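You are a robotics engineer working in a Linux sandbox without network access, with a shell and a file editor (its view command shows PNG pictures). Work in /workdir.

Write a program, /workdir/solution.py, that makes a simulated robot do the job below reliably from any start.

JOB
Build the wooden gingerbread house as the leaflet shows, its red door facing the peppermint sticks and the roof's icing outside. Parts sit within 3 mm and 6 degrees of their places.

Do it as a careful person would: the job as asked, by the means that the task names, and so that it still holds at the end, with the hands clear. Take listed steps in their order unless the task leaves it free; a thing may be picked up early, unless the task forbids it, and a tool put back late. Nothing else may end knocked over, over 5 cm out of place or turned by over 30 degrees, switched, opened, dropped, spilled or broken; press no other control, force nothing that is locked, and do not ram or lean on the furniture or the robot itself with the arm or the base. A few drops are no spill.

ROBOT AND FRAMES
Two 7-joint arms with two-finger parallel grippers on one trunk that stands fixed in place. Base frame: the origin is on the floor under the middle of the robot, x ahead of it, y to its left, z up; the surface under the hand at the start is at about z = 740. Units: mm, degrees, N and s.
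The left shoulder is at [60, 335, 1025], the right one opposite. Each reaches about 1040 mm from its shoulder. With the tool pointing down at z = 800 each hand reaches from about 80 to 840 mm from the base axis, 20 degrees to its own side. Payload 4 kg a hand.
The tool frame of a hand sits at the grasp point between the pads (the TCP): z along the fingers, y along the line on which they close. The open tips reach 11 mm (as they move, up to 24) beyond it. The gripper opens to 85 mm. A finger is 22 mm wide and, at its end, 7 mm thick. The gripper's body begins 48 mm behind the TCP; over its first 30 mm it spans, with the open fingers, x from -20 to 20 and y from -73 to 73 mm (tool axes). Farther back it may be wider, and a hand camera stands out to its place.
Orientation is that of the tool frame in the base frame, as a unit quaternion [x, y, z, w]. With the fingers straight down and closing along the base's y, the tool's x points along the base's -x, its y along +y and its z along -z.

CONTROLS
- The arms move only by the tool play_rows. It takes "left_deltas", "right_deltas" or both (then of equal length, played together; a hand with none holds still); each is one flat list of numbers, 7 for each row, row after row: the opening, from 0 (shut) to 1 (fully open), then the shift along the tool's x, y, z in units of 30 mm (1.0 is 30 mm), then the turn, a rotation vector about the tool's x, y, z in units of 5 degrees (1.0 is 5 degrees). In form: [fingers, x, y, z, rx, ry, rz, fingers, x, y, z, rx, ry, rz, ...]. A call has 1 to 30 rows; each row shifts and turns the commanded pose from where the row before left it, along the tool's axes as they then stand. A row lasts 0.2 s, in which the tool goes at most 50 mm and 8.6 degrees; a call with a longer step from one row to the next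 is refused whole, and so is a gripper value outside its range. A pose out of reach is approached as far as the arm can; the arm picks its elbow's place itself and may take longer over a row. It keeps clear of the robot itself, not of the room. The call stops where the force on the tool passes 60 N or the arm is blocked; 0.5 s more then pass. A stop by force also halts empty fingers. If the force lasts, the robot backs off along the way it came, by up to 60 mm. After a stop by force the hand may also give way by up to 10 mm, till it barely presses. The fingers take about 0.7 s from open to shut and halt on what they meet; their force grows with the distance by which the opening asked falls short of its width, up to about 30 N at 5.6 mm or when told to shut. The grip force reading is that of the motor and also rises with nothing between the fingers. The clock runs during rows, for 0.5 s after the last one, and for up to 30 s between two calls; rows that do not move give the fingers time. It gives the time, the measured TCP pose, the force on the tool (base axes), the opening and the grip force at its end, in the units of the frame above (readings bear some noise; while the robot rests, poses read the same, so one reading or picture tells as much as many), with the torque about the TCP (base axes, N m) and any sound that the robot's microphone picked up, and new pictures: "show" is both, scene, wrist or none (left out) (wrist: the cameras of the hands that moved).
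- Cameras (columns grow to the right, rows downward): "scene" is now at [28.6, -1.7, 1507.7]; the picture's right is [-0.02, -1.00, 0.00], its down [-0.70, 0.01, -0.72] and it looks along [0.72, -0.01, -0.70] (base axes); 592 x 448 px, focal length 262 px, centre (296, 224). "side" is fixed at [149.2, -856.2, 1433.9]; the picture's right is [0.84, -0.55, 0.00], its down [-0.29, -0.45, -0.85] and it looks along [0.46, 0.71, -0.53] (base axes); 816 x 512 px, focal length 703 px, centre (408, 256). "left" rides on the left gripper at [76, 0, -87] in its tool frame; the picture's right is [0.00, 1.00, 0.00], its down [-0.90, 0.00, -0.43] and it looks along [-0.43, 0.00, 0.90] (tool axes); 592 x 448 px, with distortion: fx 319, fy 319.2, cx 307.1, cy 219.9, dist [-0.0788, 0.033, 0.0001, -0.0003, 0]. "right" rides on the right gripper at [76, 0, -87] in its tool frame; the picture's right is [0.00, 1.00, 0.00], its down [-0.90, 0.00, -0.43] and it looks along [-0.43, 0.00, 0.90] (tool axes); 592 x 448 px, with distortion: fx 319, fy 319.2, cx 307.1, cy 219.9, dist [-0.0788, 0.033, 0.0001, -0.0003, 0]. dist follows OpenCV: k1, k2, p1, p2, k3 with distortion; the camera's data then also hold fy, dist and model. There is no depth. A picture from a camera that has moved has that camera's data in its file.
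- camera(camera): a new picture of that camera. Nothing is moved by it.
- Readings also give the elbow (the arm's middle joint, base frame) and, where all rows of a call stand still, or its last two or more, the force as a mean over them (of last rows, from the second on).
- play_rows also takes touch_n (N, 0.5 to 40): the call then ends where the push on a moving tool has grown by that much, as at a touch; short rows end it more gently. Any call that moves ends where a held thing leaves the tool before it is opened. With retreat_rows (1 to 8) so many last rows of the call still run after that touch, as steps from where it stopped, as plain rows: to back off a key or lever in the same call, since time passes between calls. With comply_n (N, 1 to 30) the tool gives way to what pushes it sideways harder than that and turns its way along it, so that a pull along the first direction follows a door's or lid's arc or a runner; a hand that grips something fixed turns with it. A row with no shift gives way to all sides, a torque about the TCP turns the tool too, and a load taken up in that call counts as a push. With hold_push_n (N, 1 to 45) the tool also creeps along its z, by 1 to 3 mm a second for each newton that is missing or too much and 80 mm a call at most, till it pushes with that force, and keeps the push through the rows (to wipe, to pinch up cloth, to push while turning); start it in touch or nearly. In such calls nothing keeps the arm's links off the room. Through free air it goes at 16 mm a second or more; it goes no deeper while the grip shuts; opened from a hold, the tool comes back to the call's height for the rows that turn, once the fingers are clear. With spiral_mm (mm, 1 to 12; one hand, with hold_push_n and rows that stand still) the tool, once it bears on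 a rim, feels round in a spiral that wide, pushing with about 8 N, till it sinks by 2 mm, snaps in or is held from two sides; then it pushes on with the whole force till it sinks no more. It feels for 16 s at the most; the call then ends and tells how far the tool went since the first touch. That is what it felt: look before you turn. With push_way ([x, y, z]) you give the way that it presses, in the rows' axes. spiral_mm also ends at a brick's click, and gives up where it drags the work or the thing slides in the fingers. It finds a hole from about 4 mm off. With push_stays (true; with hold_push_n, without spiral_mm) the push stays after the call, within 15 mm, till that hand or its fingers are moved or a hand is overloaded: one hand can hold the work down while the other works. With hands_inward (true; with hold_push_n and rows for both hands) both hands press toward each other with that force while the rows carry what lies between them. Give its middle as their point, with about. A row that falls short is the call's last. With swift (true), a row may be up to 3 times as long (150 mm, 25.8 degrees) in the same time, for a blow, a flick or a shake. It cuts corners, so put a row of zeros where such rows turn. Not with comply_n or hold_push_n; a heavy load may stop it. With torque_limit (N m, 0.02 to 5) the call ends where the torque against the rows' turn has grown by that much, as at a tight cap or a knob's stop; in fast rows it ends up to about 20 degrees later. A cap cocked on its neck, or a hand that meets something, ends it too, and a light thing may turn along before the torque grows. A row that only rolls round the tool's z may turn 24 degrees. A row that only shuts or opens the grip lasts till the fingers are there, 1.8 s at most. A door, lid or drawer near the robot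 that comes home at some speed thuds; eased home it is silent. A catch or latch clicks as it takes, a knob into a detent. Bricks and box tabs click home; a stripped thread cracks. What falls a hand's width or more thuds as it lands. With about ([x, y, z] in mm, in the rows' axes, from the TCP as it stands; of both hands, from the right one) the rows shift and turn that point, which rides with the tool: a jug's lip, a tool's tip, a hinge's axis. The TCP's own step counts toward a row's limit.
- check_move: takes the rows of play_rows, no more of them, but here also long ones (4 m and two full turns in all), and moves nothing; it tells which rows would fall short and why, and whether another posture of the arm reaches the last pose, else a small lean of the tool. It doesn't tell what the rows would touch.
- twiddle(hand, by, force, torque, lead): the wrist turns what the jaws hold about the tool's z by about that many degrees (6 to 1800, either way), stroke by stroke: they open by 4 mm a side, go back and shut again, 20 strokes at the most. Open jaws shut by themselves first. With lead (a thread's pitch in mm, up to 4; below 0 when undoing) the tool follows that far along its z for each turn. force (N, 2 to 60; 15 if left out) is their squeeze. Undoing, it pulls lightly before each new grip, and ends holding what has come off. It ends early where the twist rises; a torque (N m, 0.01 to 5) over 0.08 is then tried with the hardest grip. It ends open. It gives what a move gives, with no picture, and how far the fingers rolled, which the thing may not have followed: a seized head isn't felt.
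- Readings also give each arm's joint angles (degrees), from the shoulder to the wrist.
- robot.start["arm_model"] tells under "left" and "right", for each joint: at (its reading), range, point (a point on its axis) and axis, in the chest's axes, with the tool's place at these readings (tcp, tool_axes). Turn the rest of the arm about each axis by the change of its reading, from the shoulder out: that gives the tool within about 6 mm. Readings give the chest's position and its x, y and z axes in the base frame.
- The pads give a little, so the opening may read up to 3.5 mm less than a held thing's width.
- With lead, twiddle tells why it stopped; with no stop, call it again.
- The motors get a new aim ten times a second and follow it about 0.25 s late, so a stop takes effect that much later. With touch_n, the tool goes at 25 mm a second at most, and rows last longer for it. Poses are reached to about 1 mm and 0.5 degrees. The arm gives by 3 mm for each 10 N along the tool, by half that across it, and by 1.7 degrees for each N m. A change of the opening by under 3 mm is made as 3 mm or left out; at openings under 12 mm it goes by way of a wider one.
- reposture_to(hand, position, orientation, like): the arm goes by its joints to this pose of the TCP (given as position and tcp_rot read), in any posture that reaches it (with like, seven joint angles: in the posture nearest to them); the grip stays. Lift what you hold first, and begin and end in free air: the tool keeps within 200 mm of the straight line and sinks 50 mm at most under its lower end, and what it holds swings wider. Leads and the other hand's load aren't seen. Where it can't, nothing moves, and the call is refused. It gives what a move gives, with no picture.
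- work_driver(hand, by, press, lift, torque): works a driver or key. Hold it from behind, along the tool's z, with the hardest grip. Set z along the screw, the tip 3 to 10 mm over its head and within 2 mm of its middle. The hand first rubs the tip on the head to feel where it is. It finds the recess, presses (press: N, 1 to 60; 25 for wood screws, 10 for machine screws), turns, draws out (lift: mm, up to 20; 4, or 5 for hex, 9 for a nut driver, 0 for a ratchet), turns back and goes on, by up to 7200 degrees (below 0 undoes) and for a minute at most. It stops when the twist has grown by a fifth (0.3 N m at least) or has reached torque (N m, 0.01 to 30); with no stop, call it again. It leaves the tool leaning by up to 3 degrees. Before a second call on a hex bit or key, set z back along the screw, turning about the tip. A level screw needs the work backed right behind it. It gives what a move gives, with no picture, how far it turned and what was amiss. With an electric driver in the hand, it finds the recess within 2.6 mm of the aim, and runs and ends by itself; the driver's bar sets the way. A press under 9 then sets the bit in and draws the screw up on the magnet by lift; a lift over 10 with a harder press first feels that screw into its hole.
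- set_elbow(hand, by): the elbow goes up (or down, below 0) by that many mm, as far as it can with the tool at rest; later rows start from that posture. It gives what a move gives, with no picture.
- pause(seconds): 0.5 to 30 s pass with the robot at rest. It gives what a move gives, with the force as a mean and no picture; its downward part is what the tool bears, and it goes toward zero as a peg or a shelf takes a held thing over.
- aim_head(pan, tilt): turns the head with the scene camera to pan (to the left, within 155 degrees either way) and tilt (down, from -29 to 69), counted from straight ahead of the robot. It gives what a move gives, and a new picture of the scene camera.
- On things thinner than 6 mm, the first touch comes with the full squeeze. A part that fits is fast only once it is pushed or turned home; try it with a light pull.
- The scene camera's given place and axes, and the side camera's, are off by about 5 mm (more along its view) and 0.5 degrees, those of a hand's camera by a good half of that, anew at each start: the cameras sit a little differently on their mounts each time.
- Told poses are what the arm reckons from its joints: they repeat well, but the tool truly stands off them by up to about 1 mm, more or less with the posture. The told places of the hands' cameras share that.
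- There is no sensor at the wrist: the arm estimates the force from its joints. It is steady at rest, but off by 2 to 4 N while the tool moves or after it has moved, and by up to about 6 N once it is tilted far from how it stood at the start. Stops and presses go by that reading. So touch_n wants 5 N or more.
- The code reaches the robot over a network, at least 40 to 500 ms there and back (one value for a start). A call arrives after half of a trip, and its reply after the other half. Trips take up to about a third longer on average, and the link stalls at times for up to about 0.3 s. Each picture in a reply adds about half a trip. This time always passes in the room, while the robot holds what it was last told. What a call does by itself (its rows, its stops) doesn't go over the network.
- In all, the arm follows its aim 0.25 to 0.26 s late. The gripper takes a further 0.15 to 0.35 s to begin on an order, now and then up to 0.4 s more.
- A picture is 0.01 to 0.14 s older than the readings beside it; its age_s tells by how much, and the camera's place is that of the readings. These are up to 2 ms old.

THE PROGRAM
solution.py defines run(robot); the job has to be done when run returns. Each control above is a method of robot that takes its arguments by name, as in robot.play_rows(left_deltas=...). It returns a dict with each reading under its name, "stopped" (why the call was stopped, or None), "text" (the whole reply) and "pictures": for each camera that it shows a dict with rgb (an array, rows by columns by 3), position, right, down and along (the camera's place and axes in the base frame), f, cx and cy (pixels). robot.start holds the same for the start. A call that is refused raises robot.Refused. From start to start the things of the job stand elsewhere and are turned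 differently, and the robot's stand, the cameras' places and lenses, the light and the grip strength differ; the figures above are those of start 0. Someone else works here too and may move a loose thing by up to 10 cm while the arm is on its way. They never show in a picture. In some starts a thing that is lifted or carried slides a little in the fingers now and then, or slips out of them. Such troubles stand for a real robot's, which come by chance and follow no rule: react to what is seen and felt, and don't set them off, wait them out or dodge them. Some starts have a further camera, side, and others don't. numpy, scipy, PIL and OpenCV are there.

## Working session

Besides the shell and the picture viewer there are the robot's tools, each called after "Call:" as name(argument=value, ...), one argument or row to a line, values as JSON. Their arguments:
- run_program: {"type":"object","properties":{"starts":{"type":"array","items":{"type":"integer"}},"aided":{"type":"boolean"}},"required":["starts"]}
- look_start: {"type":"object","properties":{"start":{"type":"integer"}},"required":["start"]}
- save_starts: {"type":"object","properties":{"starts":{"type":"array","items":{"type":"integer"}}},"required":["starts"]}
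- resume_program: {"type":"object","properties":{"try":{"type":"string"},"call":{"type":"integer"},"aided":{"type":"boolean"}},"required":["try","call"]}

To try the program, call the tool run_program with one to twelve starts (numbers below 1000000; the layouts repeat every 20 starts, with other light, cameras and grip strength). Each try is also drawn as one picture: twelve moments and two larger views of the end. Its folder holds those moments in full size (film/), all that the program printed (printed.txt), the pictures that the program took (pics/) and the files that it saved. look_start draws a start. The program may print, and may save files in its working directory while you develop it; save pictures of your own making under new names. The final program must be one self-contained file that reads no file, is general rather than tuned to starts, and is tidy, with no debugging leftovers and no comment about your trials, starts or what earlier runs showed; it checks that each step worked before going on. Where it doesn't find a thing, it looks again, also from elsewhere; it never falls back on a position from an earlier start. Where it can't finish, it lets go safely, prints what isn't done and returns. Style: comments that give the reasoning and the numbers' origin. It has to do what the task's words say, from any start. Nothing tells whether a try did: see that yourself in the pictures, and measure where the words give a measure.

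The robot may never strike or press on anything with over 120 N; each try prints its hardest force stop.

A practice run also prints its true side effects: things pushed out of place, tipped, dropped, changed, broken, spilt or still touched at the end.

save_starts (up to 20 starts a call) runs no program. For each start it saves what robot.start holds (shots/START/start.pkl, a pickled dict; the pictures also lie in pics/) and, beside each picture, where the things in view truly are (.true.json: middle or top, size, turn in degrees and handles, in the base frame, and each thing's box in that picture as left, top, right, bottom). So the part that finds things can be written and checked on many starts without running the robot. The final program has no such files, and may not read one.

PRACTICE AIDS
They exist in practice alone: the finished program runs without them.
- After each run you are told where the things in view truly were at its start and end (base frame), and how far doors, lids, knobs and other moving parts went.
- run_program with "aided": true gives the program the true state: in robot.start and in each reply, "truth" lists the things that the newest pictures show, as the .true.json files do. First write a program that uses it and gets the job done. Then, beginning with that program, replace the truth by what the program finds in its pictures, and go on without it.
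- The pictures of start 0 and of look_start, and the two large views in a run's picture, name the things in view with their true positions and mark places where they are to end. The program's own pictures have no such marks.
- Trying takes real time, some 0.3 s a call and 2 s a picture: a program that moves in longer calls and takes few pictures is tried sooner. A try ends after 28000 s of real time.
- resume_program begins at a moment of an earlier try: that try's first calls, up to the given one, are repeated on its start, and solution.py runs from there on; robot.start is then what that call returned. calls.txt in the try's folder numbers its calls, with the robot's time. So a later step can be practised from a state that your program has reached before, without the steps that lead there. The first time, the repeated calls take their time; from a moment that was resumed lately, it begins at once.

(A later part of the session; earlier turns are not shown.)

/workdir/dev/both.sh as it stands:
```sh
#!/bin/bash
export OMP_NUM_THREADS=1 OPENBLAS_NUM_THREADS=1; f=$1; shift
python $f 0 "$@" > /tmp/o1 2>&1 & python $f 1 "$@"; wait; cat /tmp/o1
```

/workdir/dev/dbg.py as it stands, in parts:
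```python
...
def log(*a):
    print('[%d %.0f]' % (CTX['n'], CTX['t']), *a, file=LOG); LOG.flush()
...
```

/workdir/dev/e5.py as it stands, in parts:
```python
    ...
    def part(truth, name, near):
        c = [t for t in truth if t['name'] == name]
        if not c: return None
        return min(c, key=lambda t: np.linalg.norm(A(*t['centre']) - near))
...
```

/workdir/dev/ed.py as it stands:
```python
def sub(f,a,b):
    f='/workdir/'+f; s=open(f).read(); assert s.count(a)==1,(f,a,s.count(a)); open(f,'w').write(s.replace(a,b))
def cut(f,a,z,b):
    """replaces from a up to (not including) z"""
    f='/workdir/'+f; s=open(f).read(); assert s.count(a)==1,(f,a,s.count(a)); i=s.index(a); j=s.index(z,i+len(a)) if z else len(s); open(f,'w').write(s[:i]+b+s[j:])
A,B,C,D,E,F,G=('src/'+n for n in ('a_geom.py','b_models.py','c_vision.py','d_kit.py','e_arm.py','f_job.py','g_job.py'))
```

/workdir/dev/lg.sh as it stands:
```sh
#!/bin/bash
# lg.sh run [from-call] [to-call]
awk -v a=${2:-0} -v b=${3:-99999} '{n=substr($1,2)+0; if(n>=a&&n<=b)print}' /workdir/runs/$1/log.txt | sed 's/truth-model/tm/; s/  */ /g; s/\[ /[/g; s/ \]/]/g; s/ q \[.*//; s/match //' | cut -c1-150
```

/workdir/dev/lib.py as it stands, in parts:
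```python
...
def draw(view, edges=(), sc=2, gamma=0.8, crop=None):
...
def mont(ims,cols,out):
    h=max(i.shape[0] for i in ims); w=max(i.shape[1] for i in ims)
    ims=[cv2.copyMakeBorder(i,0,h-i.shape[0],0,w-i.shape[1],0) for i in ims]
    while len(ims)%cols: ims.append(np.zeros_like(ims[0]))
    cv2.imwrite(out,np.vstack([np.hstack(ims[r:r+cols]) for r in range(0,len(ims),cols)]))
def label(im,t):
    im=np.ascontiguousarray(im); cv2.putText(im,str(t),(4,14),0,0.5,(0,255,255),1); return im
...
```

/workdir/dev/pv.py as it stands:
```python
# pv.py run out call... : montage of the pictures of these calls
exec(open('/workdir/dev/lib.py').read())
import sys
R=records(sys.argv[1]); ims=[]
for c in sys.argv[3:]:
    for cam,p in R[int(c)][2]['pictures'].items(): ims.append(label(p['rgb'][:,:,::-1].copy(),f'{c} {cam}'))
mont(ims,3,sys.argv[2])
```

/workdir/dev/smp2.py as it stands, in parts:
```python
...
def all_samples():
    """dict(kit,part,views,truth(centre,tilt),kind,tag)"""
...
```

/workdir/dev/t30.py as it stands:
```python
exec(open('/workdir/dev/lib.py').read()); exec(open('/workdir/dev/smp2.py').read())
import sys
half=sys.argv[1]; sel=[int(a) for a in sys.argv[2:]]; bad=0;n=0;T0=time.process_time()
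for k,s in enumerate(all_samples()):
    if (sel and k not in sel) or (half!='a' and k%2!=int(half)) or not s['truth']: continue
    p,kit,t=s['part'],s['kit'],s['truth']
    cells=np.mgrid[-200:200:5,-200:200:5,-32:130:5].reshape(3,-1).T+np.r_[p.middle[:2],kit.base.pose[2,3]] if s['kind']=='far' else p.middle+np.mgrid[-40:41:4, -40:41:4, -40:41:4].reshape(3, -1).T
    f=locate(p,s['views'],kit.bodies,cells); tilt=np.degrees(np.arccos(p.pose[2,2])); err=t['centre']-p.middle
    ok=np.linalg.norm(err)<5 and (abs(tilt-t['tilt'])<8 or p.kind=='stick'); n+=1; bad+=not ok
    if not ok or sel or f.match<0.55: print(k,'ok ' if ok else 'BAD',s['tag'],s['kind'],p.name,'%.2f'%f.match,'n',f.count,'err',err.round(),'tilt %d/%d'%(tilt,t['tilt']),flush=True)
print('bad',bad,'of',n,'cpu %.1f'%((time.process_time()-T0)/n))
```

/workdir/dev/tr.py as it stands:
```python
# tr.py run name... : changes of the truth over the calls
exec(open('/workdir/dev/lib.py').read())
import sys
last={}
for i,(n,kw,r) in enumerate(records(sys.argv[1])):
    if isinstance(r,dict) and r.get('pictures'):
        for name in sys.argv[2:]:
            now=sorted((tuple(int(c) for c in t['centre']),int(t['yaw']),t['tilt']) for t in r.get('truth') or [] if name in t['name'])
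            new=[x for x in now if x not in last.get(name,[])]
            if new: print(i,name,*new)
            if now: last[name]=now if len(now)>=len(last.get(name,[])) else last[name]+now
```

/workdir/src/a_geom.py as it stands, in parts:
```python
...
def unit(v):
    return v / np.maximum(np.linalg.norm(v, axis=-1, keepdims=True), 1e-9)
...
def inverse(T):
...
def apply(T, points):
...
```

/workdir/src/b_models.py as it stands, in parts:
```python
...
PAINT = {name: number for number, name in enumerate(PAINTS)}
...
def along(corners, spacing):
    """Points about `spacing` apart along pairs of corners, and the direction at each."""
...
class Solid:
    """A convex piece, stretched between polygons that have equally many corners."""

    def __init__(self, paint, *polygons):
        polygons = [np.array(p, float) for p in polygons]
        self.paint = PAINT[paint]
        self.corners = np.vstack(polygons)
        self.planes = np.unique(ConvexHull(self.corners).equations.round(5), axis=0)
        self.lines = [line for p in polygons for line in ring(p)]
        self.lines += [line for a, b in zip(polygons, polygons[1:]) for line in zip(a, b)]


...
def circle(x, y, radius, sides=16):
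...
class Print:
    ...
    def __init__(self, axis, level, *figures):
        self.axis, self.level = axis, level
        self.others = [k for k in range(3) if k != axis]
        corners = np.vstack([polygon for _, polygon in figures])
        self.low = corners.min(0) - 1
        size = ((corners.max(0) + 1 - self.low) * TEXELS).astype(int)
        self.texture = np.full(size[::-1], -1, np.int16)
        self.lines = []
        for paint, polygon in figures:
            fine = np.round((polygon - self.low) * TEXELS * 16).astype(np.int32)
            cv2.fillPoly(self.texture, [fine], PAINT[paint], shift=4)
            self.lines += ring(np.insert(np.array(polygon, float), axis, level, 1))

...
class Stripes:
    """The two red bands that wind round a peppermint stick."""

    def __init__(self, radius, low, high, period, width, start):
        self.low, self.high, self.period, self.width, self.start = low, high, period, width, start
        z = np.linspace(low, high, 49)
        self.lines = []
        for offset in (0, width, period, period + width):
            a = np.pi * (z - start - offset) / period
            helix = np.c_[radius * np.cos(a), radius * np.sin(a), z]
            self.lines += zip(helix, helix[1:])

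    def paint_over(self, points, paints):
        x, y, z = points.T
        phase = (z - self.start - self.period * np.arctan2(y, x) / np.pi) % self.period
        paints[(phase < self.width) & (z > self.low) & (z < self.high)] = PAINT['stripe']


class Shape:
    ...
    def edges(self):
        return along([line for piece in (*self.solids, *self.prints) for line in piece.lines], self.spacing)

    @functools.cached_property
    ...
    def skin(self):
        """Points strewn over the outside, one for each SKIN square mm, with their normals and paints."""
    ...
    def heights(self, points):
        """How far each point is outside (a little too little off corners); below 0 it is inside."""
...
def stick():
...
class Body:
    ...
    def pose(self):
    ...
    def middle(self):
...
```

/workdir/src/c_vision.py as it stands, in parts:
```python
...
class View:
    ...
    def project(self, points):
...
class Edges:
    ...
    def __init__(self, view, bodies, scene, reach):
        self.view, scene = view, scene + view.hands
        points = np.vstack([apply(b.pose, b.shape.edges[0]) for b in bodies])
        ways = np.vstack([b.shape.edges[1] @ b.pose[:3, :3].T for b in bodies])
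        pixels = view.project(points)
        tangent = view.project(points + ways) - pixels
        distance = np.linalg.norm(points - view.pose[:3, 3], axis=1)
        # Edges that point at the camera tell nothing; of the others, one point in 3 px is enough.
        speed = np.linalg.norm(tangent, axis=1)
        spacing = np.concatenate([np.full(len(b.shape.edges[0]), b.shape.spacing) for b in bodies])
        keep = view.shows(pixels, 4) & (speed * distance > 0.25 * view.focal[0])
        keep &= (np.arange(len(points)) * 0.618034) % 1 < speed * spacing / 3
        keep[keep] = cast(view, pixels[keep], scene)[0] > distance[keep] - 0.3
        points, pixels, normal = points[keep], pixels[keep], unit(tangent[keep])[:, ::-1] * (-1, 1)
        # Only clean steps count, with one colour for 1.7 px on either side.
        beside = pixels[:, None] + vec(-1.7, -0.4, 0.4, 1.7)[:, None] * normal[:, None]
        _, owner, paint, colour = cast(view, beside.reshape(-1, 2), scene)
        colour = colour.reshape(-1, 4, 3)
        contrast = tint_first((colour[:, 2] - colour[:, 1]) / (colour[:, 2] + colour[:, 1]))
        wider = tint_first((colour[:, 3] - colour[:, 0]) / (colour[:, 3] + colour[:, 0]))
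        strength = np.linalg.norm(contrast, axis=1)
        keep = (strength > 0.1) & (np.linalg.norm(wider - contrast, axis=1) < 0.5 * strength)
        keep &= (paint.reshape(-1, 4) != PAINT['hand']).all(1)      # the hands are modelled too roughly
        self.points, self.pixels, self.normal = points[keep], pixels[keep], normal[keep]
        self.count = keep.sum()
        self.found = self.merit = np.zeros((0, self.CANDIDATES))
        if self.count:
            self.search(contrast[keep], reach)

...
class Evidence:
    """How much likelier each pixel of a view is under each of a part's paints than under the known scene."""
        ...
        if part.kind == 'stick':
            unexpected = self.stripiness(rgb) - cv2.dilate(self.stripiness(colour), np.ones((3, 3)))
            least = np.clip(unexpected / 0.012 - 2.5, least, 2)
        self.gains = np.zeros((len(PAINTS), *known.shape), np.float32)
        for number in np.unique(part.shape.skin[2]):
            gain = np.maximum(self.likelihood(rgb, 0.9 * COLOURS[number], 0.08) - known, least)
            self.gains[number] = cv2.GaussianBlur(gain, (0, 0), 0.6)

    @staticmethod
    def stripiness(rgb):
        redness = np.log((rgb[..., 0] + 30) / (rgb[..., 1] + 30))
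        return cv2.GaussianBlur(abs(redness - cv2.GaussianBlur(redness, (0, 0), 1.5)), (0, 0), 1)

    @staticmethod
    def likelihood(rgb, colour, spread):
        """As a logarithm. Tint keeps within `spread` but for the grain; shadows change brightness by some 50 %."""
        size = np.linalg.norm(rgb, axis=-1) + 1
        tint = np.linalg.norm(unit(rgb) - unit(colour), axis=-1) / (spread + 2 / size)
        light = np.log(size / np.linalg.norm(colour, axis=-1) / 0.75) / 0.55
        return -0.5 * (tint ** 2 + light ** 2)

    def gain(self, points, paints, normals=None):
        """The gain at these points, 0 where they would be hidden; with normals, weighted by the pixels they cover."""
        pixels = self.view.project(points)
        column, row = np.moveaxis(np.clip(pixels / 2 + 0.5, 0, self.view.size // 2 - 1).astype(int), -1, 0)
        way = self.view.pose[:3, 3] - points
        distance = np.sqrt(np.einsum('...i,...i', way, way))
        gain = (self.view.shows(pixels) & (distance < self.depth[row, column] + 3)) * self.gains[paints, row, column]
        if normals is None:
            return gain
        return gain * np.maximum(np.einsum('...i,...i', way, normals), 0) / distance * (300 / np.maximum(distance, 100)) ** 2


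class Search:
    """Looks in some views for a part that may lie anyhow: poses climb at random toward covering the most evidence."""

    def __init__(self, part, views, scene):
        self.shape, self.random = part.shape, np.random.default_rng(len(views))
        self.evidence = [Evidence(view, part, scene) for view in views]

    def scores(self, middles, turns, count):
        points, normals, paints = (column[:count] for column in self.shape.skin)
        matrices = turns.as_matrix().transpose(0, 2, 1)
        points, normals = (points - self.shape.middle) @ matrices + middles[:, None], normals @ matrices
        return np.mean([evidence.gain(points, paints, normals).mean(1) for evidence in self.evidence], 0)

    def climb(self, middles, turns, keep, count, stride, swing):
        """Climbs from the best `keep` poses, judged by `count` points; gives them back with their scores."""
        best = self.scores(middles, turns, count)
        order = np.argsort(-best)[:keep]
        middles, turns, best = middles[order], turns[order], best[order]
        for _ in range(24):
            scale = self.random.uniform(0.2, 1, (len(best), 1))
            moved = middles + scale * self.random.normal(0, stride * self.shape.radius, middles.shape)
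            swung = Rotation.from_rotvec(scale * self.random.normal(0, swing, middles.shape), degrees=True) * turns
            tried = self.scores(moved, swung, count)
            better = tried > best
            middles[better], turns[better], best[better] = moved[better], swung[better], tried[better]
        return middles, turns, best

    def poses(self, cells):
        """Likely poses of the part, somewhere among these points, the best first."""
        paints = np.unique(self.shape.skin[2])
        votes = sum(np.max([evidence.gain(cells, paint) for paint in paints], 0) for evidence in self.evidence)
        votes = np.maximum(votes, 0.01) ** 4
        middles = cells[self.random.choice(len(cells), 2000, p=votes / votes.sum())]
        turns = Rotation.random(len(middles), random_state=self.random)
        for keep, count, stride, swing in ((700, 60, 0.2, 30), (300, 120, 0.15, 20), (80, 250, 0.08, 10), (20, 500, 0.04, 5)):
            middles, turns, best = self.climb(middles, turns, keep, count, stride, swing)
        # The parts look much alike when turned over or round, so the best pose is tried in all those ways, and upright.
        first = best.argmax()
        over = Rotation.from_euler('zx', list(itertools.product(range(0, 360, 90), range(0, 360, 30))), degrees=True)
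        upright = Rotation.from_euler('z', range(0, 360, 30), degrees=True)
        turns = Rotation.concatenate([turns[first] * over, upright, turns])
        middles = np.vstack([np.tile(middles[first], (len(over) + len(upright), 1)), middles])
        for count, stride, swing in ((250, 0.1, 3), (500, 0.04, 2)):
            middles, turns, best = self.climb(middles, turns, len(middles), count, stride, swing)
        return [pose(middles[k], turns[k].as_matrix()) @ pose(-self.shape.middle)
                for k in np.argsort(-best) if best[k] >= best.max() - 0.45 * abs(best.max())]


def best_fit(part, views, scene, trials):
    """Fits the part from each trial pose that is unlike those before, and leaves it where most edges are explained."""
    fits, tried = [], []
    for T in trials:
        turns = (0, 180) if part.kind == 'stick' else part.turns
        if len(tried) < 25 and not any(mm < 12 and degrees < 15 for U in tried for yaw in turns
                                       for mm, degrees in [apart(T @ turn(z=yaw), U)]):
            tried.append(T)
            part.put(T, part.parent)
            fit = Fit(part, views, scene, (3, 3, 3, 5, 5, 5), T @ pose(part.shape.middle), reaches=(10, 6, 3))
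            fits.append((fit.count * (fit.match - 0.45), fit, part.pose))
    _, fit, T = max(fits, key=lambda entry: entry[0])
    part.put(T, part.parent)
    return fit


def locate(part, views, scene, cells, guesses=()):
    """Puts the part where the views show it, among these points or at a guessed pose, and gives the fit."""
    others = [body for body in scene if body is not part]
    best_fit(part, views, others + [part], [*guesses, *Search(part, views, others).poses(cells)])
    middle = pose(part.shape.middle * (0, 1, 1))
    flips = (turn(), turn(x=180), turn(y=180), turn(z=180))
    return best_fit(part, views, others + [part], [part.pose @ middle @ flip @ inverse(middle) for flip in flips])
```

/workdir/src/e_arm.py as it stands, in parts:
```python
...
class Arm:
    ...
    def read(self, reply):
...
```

```bash
cd /workdir; cat > /tmp/e.py <<'EOF'
exec(open('/workdir/dev/ed.py').read())
sub(B,"""        return along([line for piece in (*self.solids, *self.prints) for line in piece.lines], self.spacing)
""",'''        """Points along all edges and the direction at each; and for flat prints the face's normal, else zeros."""
        pieces = [(*along(piece.lines, self.spacing), piece.normal) for piece in (*self.solids, *self.prints)]
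        return np.vstack([np.c_[points, ways, np.tile(normal, (len(ways), 1))] for points, ways, normal in pieces])
''')
sub(B,"""    \"\"\"A convex piece, stretched between polygons that have equally many corners.\"\"\"
""","""    \"\"\"A convex piece, stretched between polygons that have equally many corners.\"\"\"

    normal = np.zeros(3)
""")
sub(B,"""        self.axis, self.level = axis, level
""","""        self.axis, self.level, self.normal = axis, level, np.eye(3)[axis]
""")
sub(B,"""    \"\"\"The two red bands that wind round a peppermint stick.\"\"\"
""","""    \"\"\"The two red bands that wind round a peppermint stick.\"\"\"

    normal = np.zeros(3)
""")
sub(C,"""        points = np.vstack([apply(b.pose, b.shape.edges[0]) for b in bodies])
        ways = np.vstack([b.shape.edges[1] @ b.pose[:3, :3].T for b in bodies])
""","""        points = np.vstack([apply(b.pose, b.shape.edges[:, :3]) for b in bodies])
        ways, faces = (np.vstack([b.shape.edges[:, k:k + 3] @ b.pose[:3, :3].T for b in bodies]) for k in (3, 6))
""")
sub(C,"""        distance = np.linalg.norm(points - view.pose[:3, 3], axis=1)
        # Edges that point at the camera tell nothing; of the others, one point in 3 px is enough.
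""","""        sight = points - view.pose[:3, 3]
        distance = np.linalg.norm(sight, axis=1)
        # Edges that point at the camera tell nothing, nor do prints seen edge-on; of the rest, one point in 3 px is enough.
""")
sub(C,"np.full(len(b.shape.edges[0]), b.shape.spacing)","np.full(len(b.shape.edges), b.shape.spacing)")
sub(C,"""        keep &= (np.arange(len(points)) * 0.618034)""","""        keep &= ~faces.any(1) | (abs((faces * sight).sum(1)) > 0.15 * distance)
        keep &= (np.arange(len(points)) * 0.618034)""")
EOF
python /tmp/e.py; dev/both.sh dev/t31.py
```

```text
016_start47 57 window gable before [-1.1 -1.6 -0.6] after [-1.  -1.8 -0.3]
016_start47 119 right wall before [-1.8 -1.   0.3] after [-1.9 -1.   0.5]
016_start49 61 window gable before [ 1.9  0.6 -1.9] after [ 3.3  0.9 -2.5]
016_start49 84 door gable before [ 1.8 -0.3 -0.5] after [ 3.4 -0.2 -1.4]
016_start49 107 right wall before [ 1.9  0.8 -1.1] after [ 1.9  0.8 -1.1]
016_start49 130 left wall before [ 2.   1.2 -0.1] after [ 2.1 -0.2 -2.8]
016_start53 119 right wall before [-0.5 -0.7  0.3] after [-0.4 -0.7  3.3]
gable 18 [0.89 0.73 0.9  1.3  0.8  1.49]
wall 16 [1.05 0.62 0.88 1.06 0.61 1.59]
roof 11 [0.77 0.54 0.66 0.71 0.48 0.65]
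chimney 2 [0.06 0.31 0.12 0.07 0.47 0.54]
tree 4 [0.71 0.52 1.28 0.53 0.56 0.7 ]
gumdrop 5 [0.45 0.29 1.31 0.28 0.38 0.55]
stick 2 [0.8  0.31 0.78 0.49 0.15 0.92]
015_start42 146 left wall before [ 1.7 -0.1 -3.9] after [ 1.7 -0.3 -0. ]
015_start42 192 right roof panel before [  0.3  -4.2 -13.7] after [ 0.4 -0.6  0.4]
015_start42 202 right roof panel before [  0.1  -4.6 -13.9] after [ 0.2 -0.7  0.2]
015_start42 212 right roof panel before [ -0.1  -4.5 -14.3] after [-0.2 -2.9 -9.1]
016_start52 61 window gable before [0.1 0.9 1.2] after [-0.2  0.9  3.2]
016_start54 107 right wall before [-1.1  1.9  0.1] after [-1.1  1.9  0.1]
016_start54 130 left wall before [-1.1  1.8  0.3] after [-1.1  1.8  0.3]
016_start58 198 left roof panel before [  0.1   3.5 -14.7] after [ 0.3 -1.   0.3]
gable 18 [0.67 0.9  0.72 0.74 0.85 1.44]
wall 18 [0.91 0.91 1.19 0.89 0.91 1.05]
roof 23 [0.69 1.86 5.95 0.68 0.89 2.05]
stick 6 [0.72 0.88 0.83 0.64 0.87 0.93]
tree 4 [0.86 1.04 1.2  0.88 1.07 0.72]
chimney 2 [0.57 0.72 0.78 0.75 0.7  1.24]
gumdrop 5 [0.49 0.76 0.83 0.53 0.91 0.56]
```

```bash
cd /workdir; cat > dev/t32.py <<'EOF'
exec(open('/workdir/dev/lib.py').read()); exec(open('/workdir/dev/smp2.py').read())
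import sys
sel=[int(a) for a in sys.argv[1:]]; ims=[]
for k,s in enumerate(all_samples()):
    if k not in sel: continue
    p,kit,t=s['part'],s['kit'],s['truth']
    for v in s['views'][:3]:
        c=v.project(np.array(t['centre'],float)); x,y=np.clip(c,(100,80),v.size-(100,80)).astype(int)
        im=draw(v); cv2.circle(im,tuple((c*2).astype(int)),4,(255,255,0),1); ims.append(label(im[2*y-160:2*y+160,2*x-200:2*x+200],'%d %s'%(k,p.name)))
mont(ims,3,'/tmp/a.png')
EOF
python dev/t32.py 6 19 30 70
```

```text
(no output)
```

View /tmp/a.png

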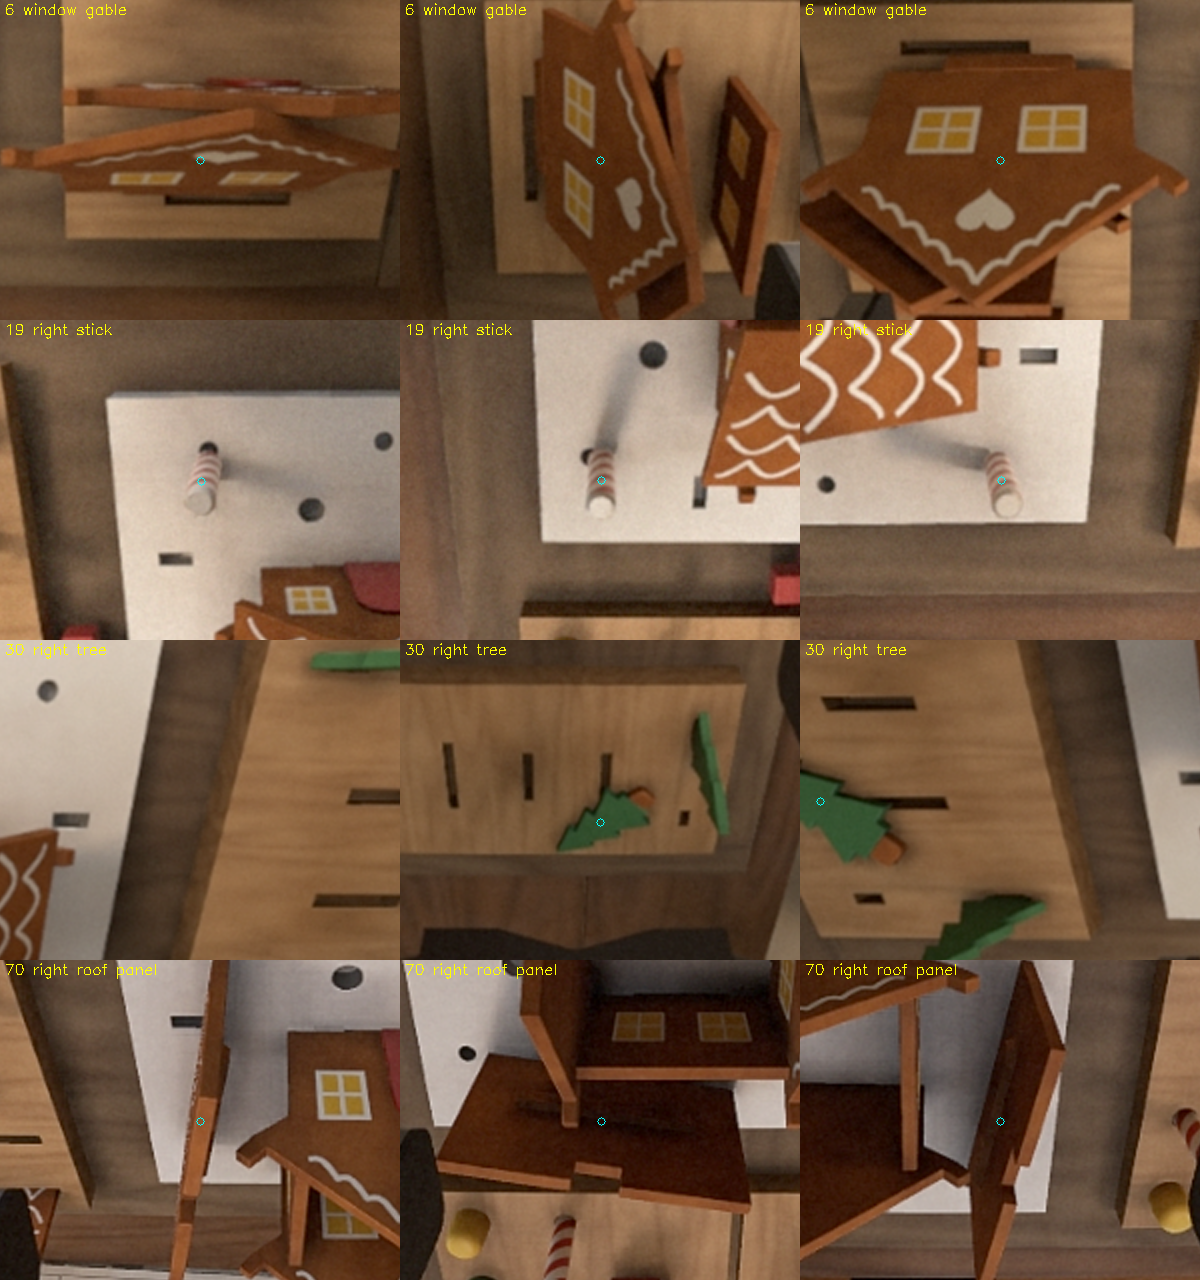

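```bash
cd /workdir; cat > dev/t33.py <<'EOF'
exec(open('/workdir/dev/lib.py').read()); exec(open('/workdir/dev/smp2.py').read())
import sys
sel=[int(a) for a in sys.argv[1:]]; ims=[]
for k,s in enumerate(all_samples()):
    if k not in sel: continue
    p,kit,t=s['part'],s['kit'],s['truth']; others=[b for b in kit.bodies if b is not p]
    cells=np.mgrid[-200:200:5,-200:200:5,-32:130:5].reshape(3,-1).T+np.r_[p.middle[:2],kit.base.pose[2,3]]
    S=Search(p,s['views'],others); P=S.poses(cells)
    T=P[0]; print(k,'found',S.scores(apply(T,p.shape.middle)[None],Rotation.from_matrix(T[None,:3,:3]),500),apply(T,p.shape.middle)-t['centre'])
    m,r,b=S.climb(np.tile(np.array(t['centre'],float),(3000,1)),Rotation.random(3000),30,500,.02,5); print(' near truth',b.max(),m[b.argmax()]-t['centre'],np.degrees(np.arccos(r[b.argmax()].as_matrix()[2,2])),t['tilt'])
    for e in S.evidence[:3]:
        g=e.gains[p.shape.solids[-1].paint if p.kind!='stick' else PAINT['stripe']]*(e.depth>0)
        ims.append(np.hstack([e.view.raw[::2,::2,::-1].astype(np.uint8),np.clip(np.dstack([-g,0*g,g])*80,0,255).astype(np.uint8)]))
mont(ims,3,'/tmp/a.png')
EOF
python dev/t33.py 6 19 30 70
```

```text
6 found [0.19] [ 13.37   5.87 -24.12]
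 near truth 0.2799796379674611 [1.93 2.58 1.38] 25.653724880540224 25
19 found [0.11] [-90.69 -79.66 109.65]
 near truth 0.051126329939527704 [ 0.32  0.8  -0.82] 2.868862842722619 0
30 found [0.08] [ 17.21 -82.    69.66]
 near truth 0.167751878068752 [-1.05 -1.58  1.71] 93.33110377202681 90
70 found [0.02] [ 21.05 -88.13 -66.82]
 near truth -0.023248601864734254 [ 2.31 -2.03  0.76] 6.450349055497713 0
```

View /tmp/a.png

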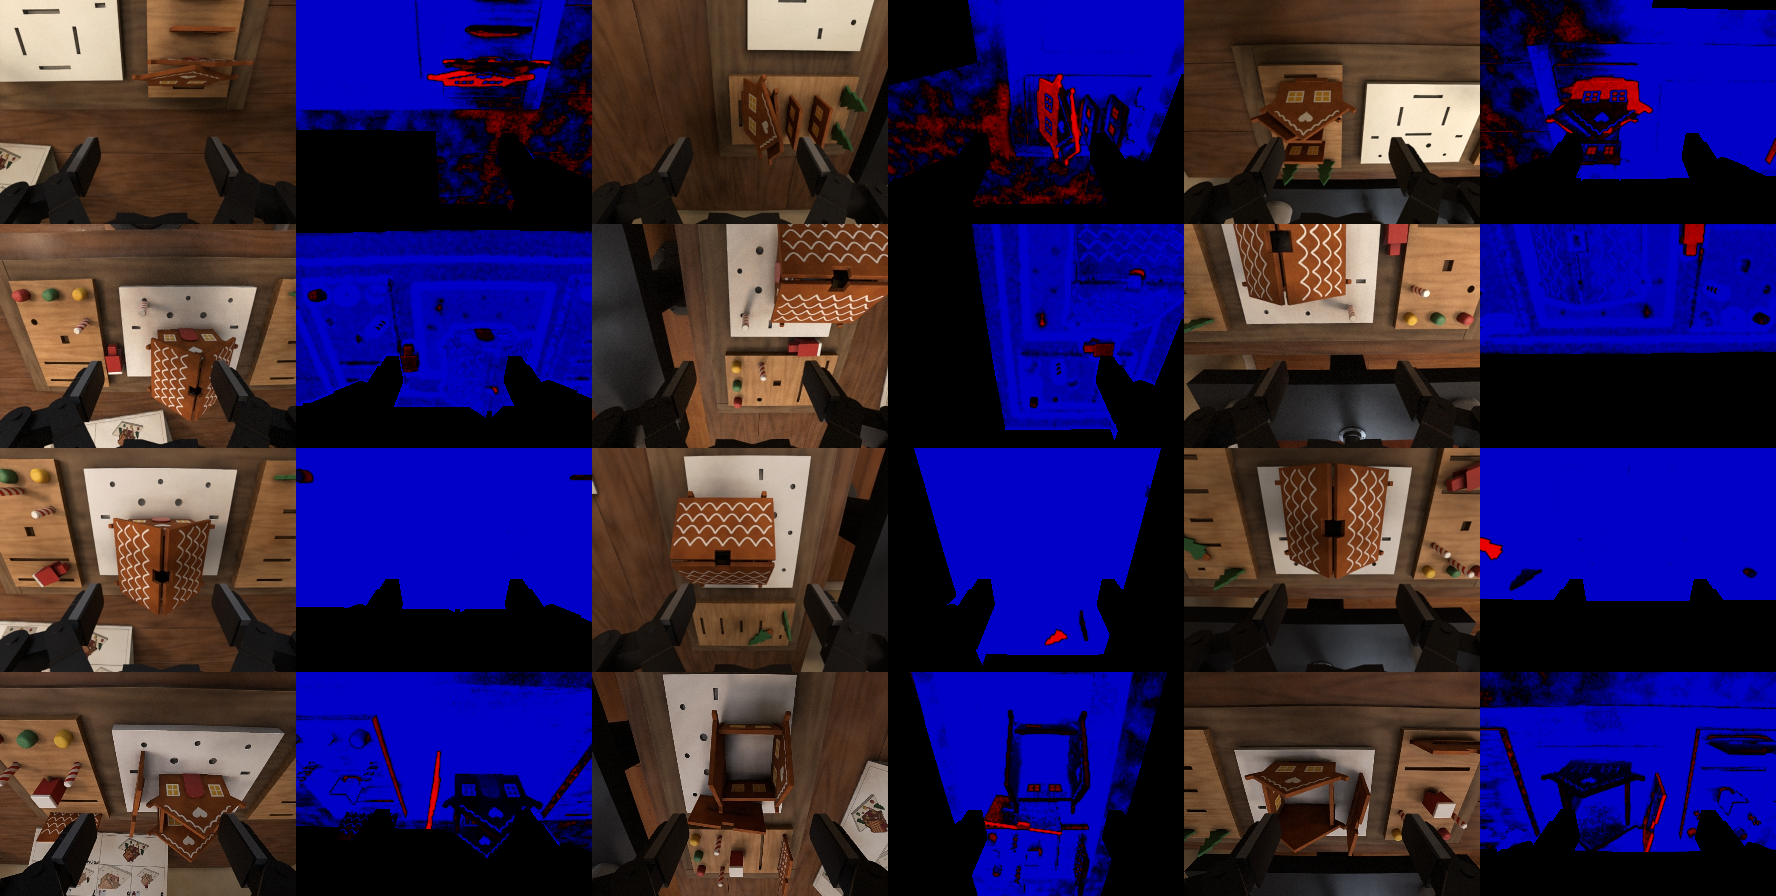

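```bash
cd /workdir; cp -r src /tmp/src_before_search; cat > /tmp/e.py <<'EOF'
exec(open('/workdir/dev/ed.py').read())
cut(C,"    @staticmethod\n    def likelihood","    def gain(self",'''    @staticmethod
    def likelihood(rgb, colour, spread):
        """As a logarithm. Tint keeps within `spread` but for the grain, and may deepen in shadow,
        where the light has come by way of like faces; brightness rises by some 50 % or falls by more."""
        size = np.linalg.norm(rgb, axis=-1) + 1
        light = np.log(size / np.linalg.norm(colour, axis=-1) / 0.75)
        deepened = colour ** (1 + 0.7 * np.clip(-light, 0, 1)[..., None])
        tint = np.minimum(*(np.linalg.norm(unit(rgb) - unit(c), axis=-1) for c in (colour, deepened))) / (spread + 2 / size)
        return -0.5 * (tint ** 2 + (light / np.where(light > 0, 0.55, 0.75)) ** 2)

''')
cut(C,"class Search:","def best_fit",'''class Search:
    """Looks in some views for a part that may lie anyhow among some points (`cells`):
    poses climb at random toward covering the most evidence."""

    def __init__(self, part, views, scene, cells):
        self.shape, self.cells, self.random = part.shape, cells, np.random.default_rng(part.troubles)
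        self.evidence = [Evidence(view, part, scene) for view in views]
        # How far it is to the nearest thing, in steps of 5 mm; a part that isn't held rests on something.
        self.corner = cells.min(0) - self.shape.radius
        grid = np.stack(np.meshgrid(*map(np.arange, self.corner, cells.max(0) + self.shape.radius, [5] * 3), indexing='ij'), -1)
        self.room = np.full(grid.shape[:3], 0.0 if part.state == 'held' else 60.0)
        for body in scene if part.state != 'held' else ():
            local = apply(inverse(body.pose), grid)
            near = ((local > body.shape.low - 60) & (local < body.shape.high + 60)).all(-1)
            self.room[near] = np.minimum(self.room[near], body.shape.heights(local[near]))

    def scores(self, middles, turns, count):
        points, normals, paints = (column[:count] for column in self.shape.skin)
        matrices = turns.as_matrix().transpose(0, 2, 1)
        points, normals = (points - self.shape.middle) @ matrices + middles[:, None], normals @ matrices
        score = np.mean([evidence.gain(points, paints, normals).mean(1) for evidence in self.evidence], 0)
        steps = np.clip((points - self.corner) / 5 + 0.5, 0, np.array(self.room.shape) - 1).astype(int)
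        room = self.room[tuple(np.moveaxis(steps, -1, 0))]
        amiss = np.maximum(abs(room.min(1)) - 6, 0) / 30 + 3 * (room < -3).mean(1)
        return score - (abs(score) + 0.02) * np.minimum(amiss, 2)

    def climb(self, middles, turns, keep, count, stride, swing):
        """Climbs from the best `keep` poses, judged by `count` points; gives them back with their scores."""
        best = self.scores(middles, turns, count)
        order = np.argsort(-best)[:keep]
        middles, turns, best = middles[order], turns[order], best[order]
        for _ in range(24):
            scale = self.random.uniform(0.2, 1, (len(best), 1))
            moved = middles + scale * self.random.normal(0, stride * self.shape.radius, middles.shape)
            swung = Rotation.from_rotvec(scale * self.random.normal(0, swing, middles.shape), degrees=True) * turns
            tried = self.scores(moved, swung, count)
            better = tried > best
            middles[better], turns[better], best[better] = moved[better], swung[better], tried[better]
        return middles, turns, best

    def poses(self):
        """Likely poses of the part, the best first."""
        paints = np.unique(self.shape.skin[2])
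        votes = sum(np.max([evidence.gain(self.cells, paint) for paint in paints], 0) for evidence in self.evidence)
        votes = np.maximum(votes, 0.01) ** 3
        middles = self.cells[self.random.choice(len(votes), 6000, p=votes / votes.sum())]
        # Half of the poses start flat on a side or an edge, as most things come to lie.
        flat = Rotation.from_euler('z', self.random.uniform(0, 360, 3000), degrees=True) * Rotation.create_group('O')[self.random.integers(24, size=3000)]
        turns = Rotation.concatenate([flat, Rotation.random(3000, random_state=self.random)])
        for keep, count, stride, swing in ((1500, 60, 0.2, 30), (600, 120, 0.15, 20), (150, 250, 0.08, 10), (30, 500, 0.04, 5)):
            middles, turns, best = self.climb(middles, turns, keep, count, stride, swing)
        # The parts look much alike when turned over or round, so the best pose is tried in all those ways, and upright.
        first = best.argmax()
        over = Rotation.from_euler('zx', list(itertools.product(range(0, 360, 90), range(0, 360, 30))), degrees=True)
        upright = Rotation.from_euler('z', range(0, 360, 30), degrees=True)
        turns = Rotation.concatenate([turns[first] * over, upright, turns])
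        middles = np.vstack([np.tile(middles[first], (len(over) + len(upright), 1)), middles])
        for count, stride, swing in ((250, 0.2, 4), (250, 0.1, 3), (500, 0.04, 2)):
            middles, turns, best = self.climb(middles, turns, len(middles), count, stride, swing)
        return [pose(middles[k], turns[k].as_matrix()) @ pose(-self.shape.middle)
                for k in np.argsort(-best) if best[k] >= best.max() - 0.45 * abs(best.max())]


''')
sub(C,"*Search(part, views, others).poses(cells)]","*Search(part, views, others, cells).poses()]")
EOF
python /tmp/e.py; dev/both.sh dev/t30.py
```

```text
45 BAD 015_start41@317 close right wall 0.99 n 199 err [  0.  -0. -12.] tilt 179/0
53 BAD 015_start42@326 close right wall 1.00 n 205 err [  1.   0. -12.] tilt 179/0
63 BAD 015_start44@330 close right wall 1.00 n 208 err [  0.   1. -12.] tilt 179/0
bad 3 of 36 cpu 5.1
20 ok  013_start27 far right tree 0.51 n 246 err [ 0. -1. -1.] tilt 102/105
26 BAD 013_start28 far yellow gumdrop 0.88 n 17 err [-446. -464. -793.] tilt 112/94
30 BAD 013_start29 far right tree 0.15 n 93 err [196. 183.  48.] tilt 116/90
bad 2 of 37 cpu 5.3
```

```bash
cd /workdir; dev/lg.sh 015_start43 | grep -E "DROP|find|best|TROUBLE|GRASP|drag|poke|fetch" | grep -v "loose_grasps" | cut -c1-130 | awk 'NR<=46'; tail -5 runs/015_start43/printed.txt
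```

```text
[60 85] best window gable 0.86 n 1109 at [562.15 350.21 824.54] tilt 0 tm [1.85 -0.21 0.46] yaw -90.0 tilt 0
[60 85] best window gable 0.86 n 1109 at [562.15 350.2 824.54] tilt 0 tm [1.85 -0.2 0.46] yaw -90.0 tilt 0
[60 85] best window gable 0.86 n 1109 at [562.15 350.2 824.54] tilt 0 tm [1.85 -0.2 0.46] yaw -90.0 tilt 0
[64 94] GRASP w 6/32 tip [0. 0. 74.] yaw 90 lean [-0. 0.] placing
[87 124] GRASP w 6/32 tip [0. 0. 74.] yaw 90 lean [-0. 0.] placing
[110 155] GRASP w 6/26 tip [0. 0. 34.] yaw 90 lean [-0. 0.] placing
[117 167] PRACTICE DROP right wall 11 14 [27.62 -3.9 161.83]
[117 167] TROUBLE in insert practice drop
[117 167] find right wall
[131 186] best right wall 0.94 n 288 at [480.84 111.41 775.71] tilt 90 tm [1.16 0.59 1.29] yaw -90.0 tilt 90
[131 186] best right wall 0.88 n 321 at [480.87 111.49 775.7] tilt 90 tm [1.13 0.51 1.3] yaw -90.0 tilt 90
[141 207] best right wall 0.89 n 502 at [481.43 112.17 776.47] tilt 90 tm [0.57 -0.17 0.53] yaw -90.0 tilt 90
[141 207] best right wall 0.85 n 547 at [493.06 112.19 776.55] tilt 90 tm [-11.06 -0.19 0.45] yaw -90.0 tilt 90
[141 207] best right wall 0.85 n 547 at [493.06 112.18 776.55] tilt 90 tm [-11.06 -0.18 0.45] yaw -90.0 tilt 90
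[141 207] fetch right wall
[141 207] drag left right wall
[141 207] poke left right wall
[141 207] -> poke False
[141 207] poke left right wall
[141 207] -> poke False
[141 207] poke left right wall
[141 207] -> poke False
[141 207] poke left right wall
[141 207] -> poke False
[141 207] poke left right wall
[141 207] -> poke False
[141 207] poke left right wall
[141 207] -> poke False
[141 207] poke left right wall
[141 207] -> poke False
[141 207] poke left right wall
[141 207] -> poke False
[141 207] poke left right wall
[141 207] -> poke False
[141 207] poke left right wall
[141 207] -> poke False
[141 207] poke left right wall
[141 207] -> poke False
[141 207] poke left right wall
[148 234] -> poke True
[148 234] TROUBLE in drag the right wall had to be drawn clear
[148 234] TROUBLE in fetch the right wall had to be drawn clear
[160 251] best right wall 0.56 n 734 at [506.06 112.07 776.46] tilt 90 tm [-23.06 -0.07 0.54] yaw -90.0 tilt 90
[160 251] best right wall 0.93 n 704 at [481.95 112.01 776.39] tilt 89 tm [1.05 -0.01 0.61] yaw -90.0 tilt 90
[160 251] best right wall 0.93 n 701 at [481.96 112. 776.39] tilt 89 tm [1.04 -0. 0.61] yaw -90.0 tilt 90
[160 251] fetch right wall
the right wall had to be drawn clear; trying again
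the right wall had to be drawn clear; trying again
the right wall had to be drawn clear; trying again
Not finished: the right wall gave trouble too often. Not in place: right wall, left wall, right roof panel, left roof panel, chimney, left stick, right stick, left tree, right tree, red gumdrop, yellow gumdrop, green gumdrop.
time 694 calls 355
```

```bash
cd /workdir; python dev/pv.py 015_start43 /tmp/a.png 133 137 141 152 156 160; python dev/tr.py 015_start43 "side wall" gable | tail -20; dev/lg.sh 015_start43 141 150 | grep move
```

```text
0 side wall ((414, 350, 799), -90, 0) ((464, 350, 799), -90, 0)
0 gable ((512, 350, 825), -90, 0) ((564, 350, 825), -90, 0)
73 gable ((522, 100, 857), -90, 0)
77 gable ((524, 99, 857), -90, 0)
83 gable ((524, 100, 827), -90, 0)
96 gable ((432, 100, 857), -90, 0)
106 gable ((432, 100, 827), -90, 0)
123 side wall ((482, 112, 777), -90, 90)
123 gable ((530, 100, 827), -90, 6)
152 side wall ((483, 112, 777), -90, 90)
173 side wall ((482, 112, 777), -90, 90)
189 side wall ((483, 112, 777), -90, 90)
208 side wall ((482, 112, 777), -90, 90)
229 side wall ((483, 111, 777), -90, 90)
245 side wall ((482, 111, 777), -90, 90)
264 side wall ((483, 112, 777), -90, 90)
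304 side wall ((483, 111, 777), -90, 90)
338 side wall ((482, 111, 777), -90, 90)
[144 223] move left at [464.99 159.24 858.93] err [-1.25 -0.12 -0.28] 0.21 w 0.0
[145 225] move left at [466.66 137.85 814.43] err [0.42 -0.38 0.54] 0.28 w 0.0
[146 228] move left 5 TOUCH at [467.06 138.15 803.43] err [0.76 -0.1 3.54] 0.28 w 0.0
[147 231] move left 12 at [496.66 139.06 803.63] err [-0.4 0.91 0.2] 0.00 w 0.0
[148 234] move left at [496.89 159.45 861.13] err [0.26 -0.86 0.25] 0.49 w 0.0
[150 236] move left at [459.47 111.61 951.23] err [-0.17 -0.57 -0.28] 0.25 w 85.0
```

View /tmp/a.png

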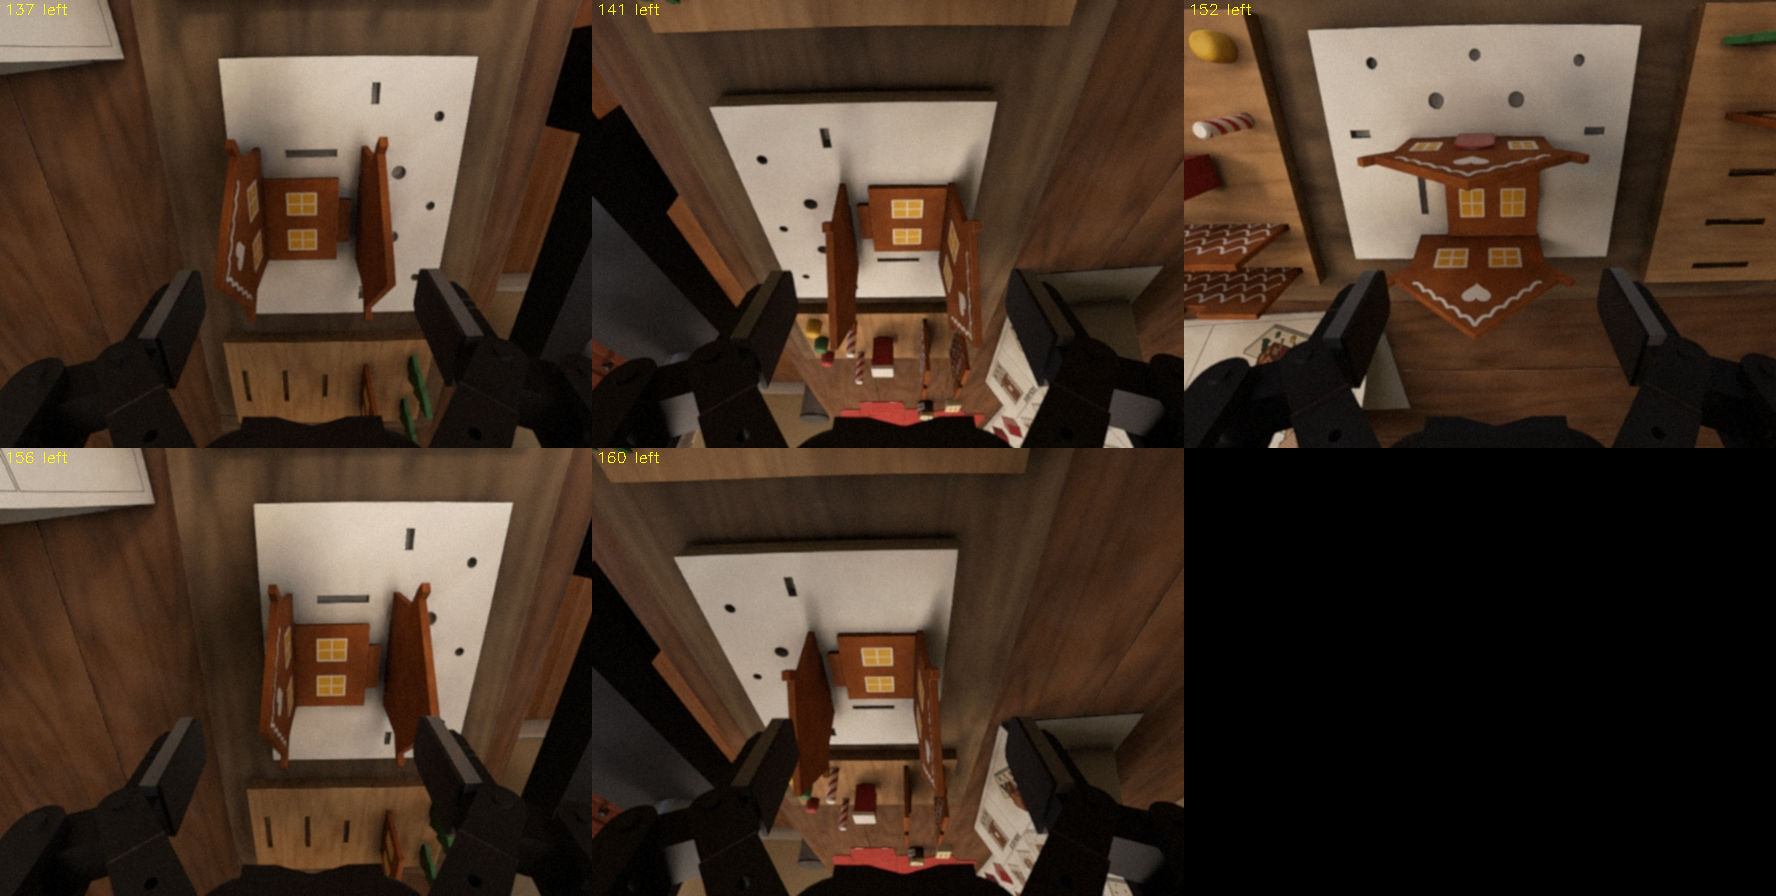

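```bash
cd /workdir; dev/lg.sh 015_start43 141 999 | grep -E "move left (5|12) |poke (True)|DROP" | cut -c1-100 | head -40; grep -c "drawn clear" runs/0*/printed.txt | grep -v ":0"
```

```text
[146 228] move left 5 TOUCH at [467.06 138.15 803.43] err [0.76 -0.1 3.54] 0.28 w 0.0
[147 231] move left 12 at [496.66 139.06 803.63] err [-0.4 0.91 0.2] 0.00 w 0.0
[148 234] -> poke True
[165 270] move left 5 TOUCH at [478.76 141.2 803.37] err [-0.71 0.24 3.61] 0.08 w 0.0
[166 274] move left 12 at [479.06 111.9 803.77] err [0.31 0.7 0.4] 0.11 w 0.0
[167 276] -> poke True
[183 313] move left 5 TOUCH at [467.17 137.46 803.57] err [0.98 0.01 3.8] 0.38 w 0.0
[184 316] move left 12 at [497.07 137.47 803.87] err [-0.1 0.01 0.3] 0.38 w 0.0
[185 318] -> poke True
[202 353] move left 5 TOUCH at [479.82 137.27 803.9] err [0.27 0.91 4.6] 0.10 w 0.0
[203 356] move left 12 at [479.62 166.37 804.2] err [-0.21 -0.9 0.3] 0.00 w 0.0
[204 359] -> poke True
[221 393] move left 5 TOUCH at [479.95 122.59 800.52] err [0.11 0.42 3.54] 0.25 w 0.0
[222 397] move left 12 at [480.16 92.59 800.62] err [0.21 0. 0.1] 0.11 w 0.0
[223 399] -> poke True
[239 434] move left 5 TOUCH at [482.44 123.8 803.72] err [0. -0.32 4.12] 0.20 w 0.0
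[240 438] move left 12 at [482.53 154. 803.93] err [0.09 0.2 0.2] 0.21 w 0.0
[241 440] -> poke True
[258 477] move left 5 TOUCH at [466.65 116.14 800.16] err [0.61 0.69 3.19] 0.19 w 0.0
[259 481] move left 12 at [496.55 116.35 800.26] err [-0.1 0.21 0.1] 0.16 w 0.0
[260 483] -> poke True
[277 518] move left 5 TOUCH at [480.5 136.25 803.9] err [1.11 -0.02 4.43] 0.19 w 0.0
[278 522] move left 12 at [479.79 166.05 803.8] err [-0.71 -0.2 -0.1] 0.11 w 0.0
[279 524] -> poke True
[296 558] move left 5 TOUCH at [479.83 122.04 800.41] err [-0.02 -0.05 3.41] 0.31 w 0.0
[297 562] move left 12 at [479.33 92.64 800.11] err [-0.49 0.6 -0.3] 0.00 w 0.0
[298 564] -> poke True
[314 600] move left 5 TOUCH at [479.93 120.44 799.91] err [0.51 -0.06 3.28] 0.23 w 0.0
[315 604] move left 12 at [479.74 91.04 800.21] err [-0.19 0.6 0.3] 0.19 w 0.0
[316 606] -> poke True
[332 644] move left 5 TOUCH at [465.95 115.59 800.21] err [0.01 0.59 3.5] 0.12 w 0.0
[333 647] move left 12 at [495.65 114.5 800.41] err [-0.3 -1.09 0.2] 0.11 w 0.0
[334 650] -> poke True
[351 684] move left 5 TOUCH at [479.84 135.12 804.01] err [0.4 -0.46 4.73] 0.25 w 0.0
[352 688] move left 12 at [480.83 166.13 804.02] err [0.99 1. 0.] 0.00 w 0.0
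[353 690] -> poke True
runs/015_start40/printed.txt:2
runs/015_start43/printed.txt:12
```

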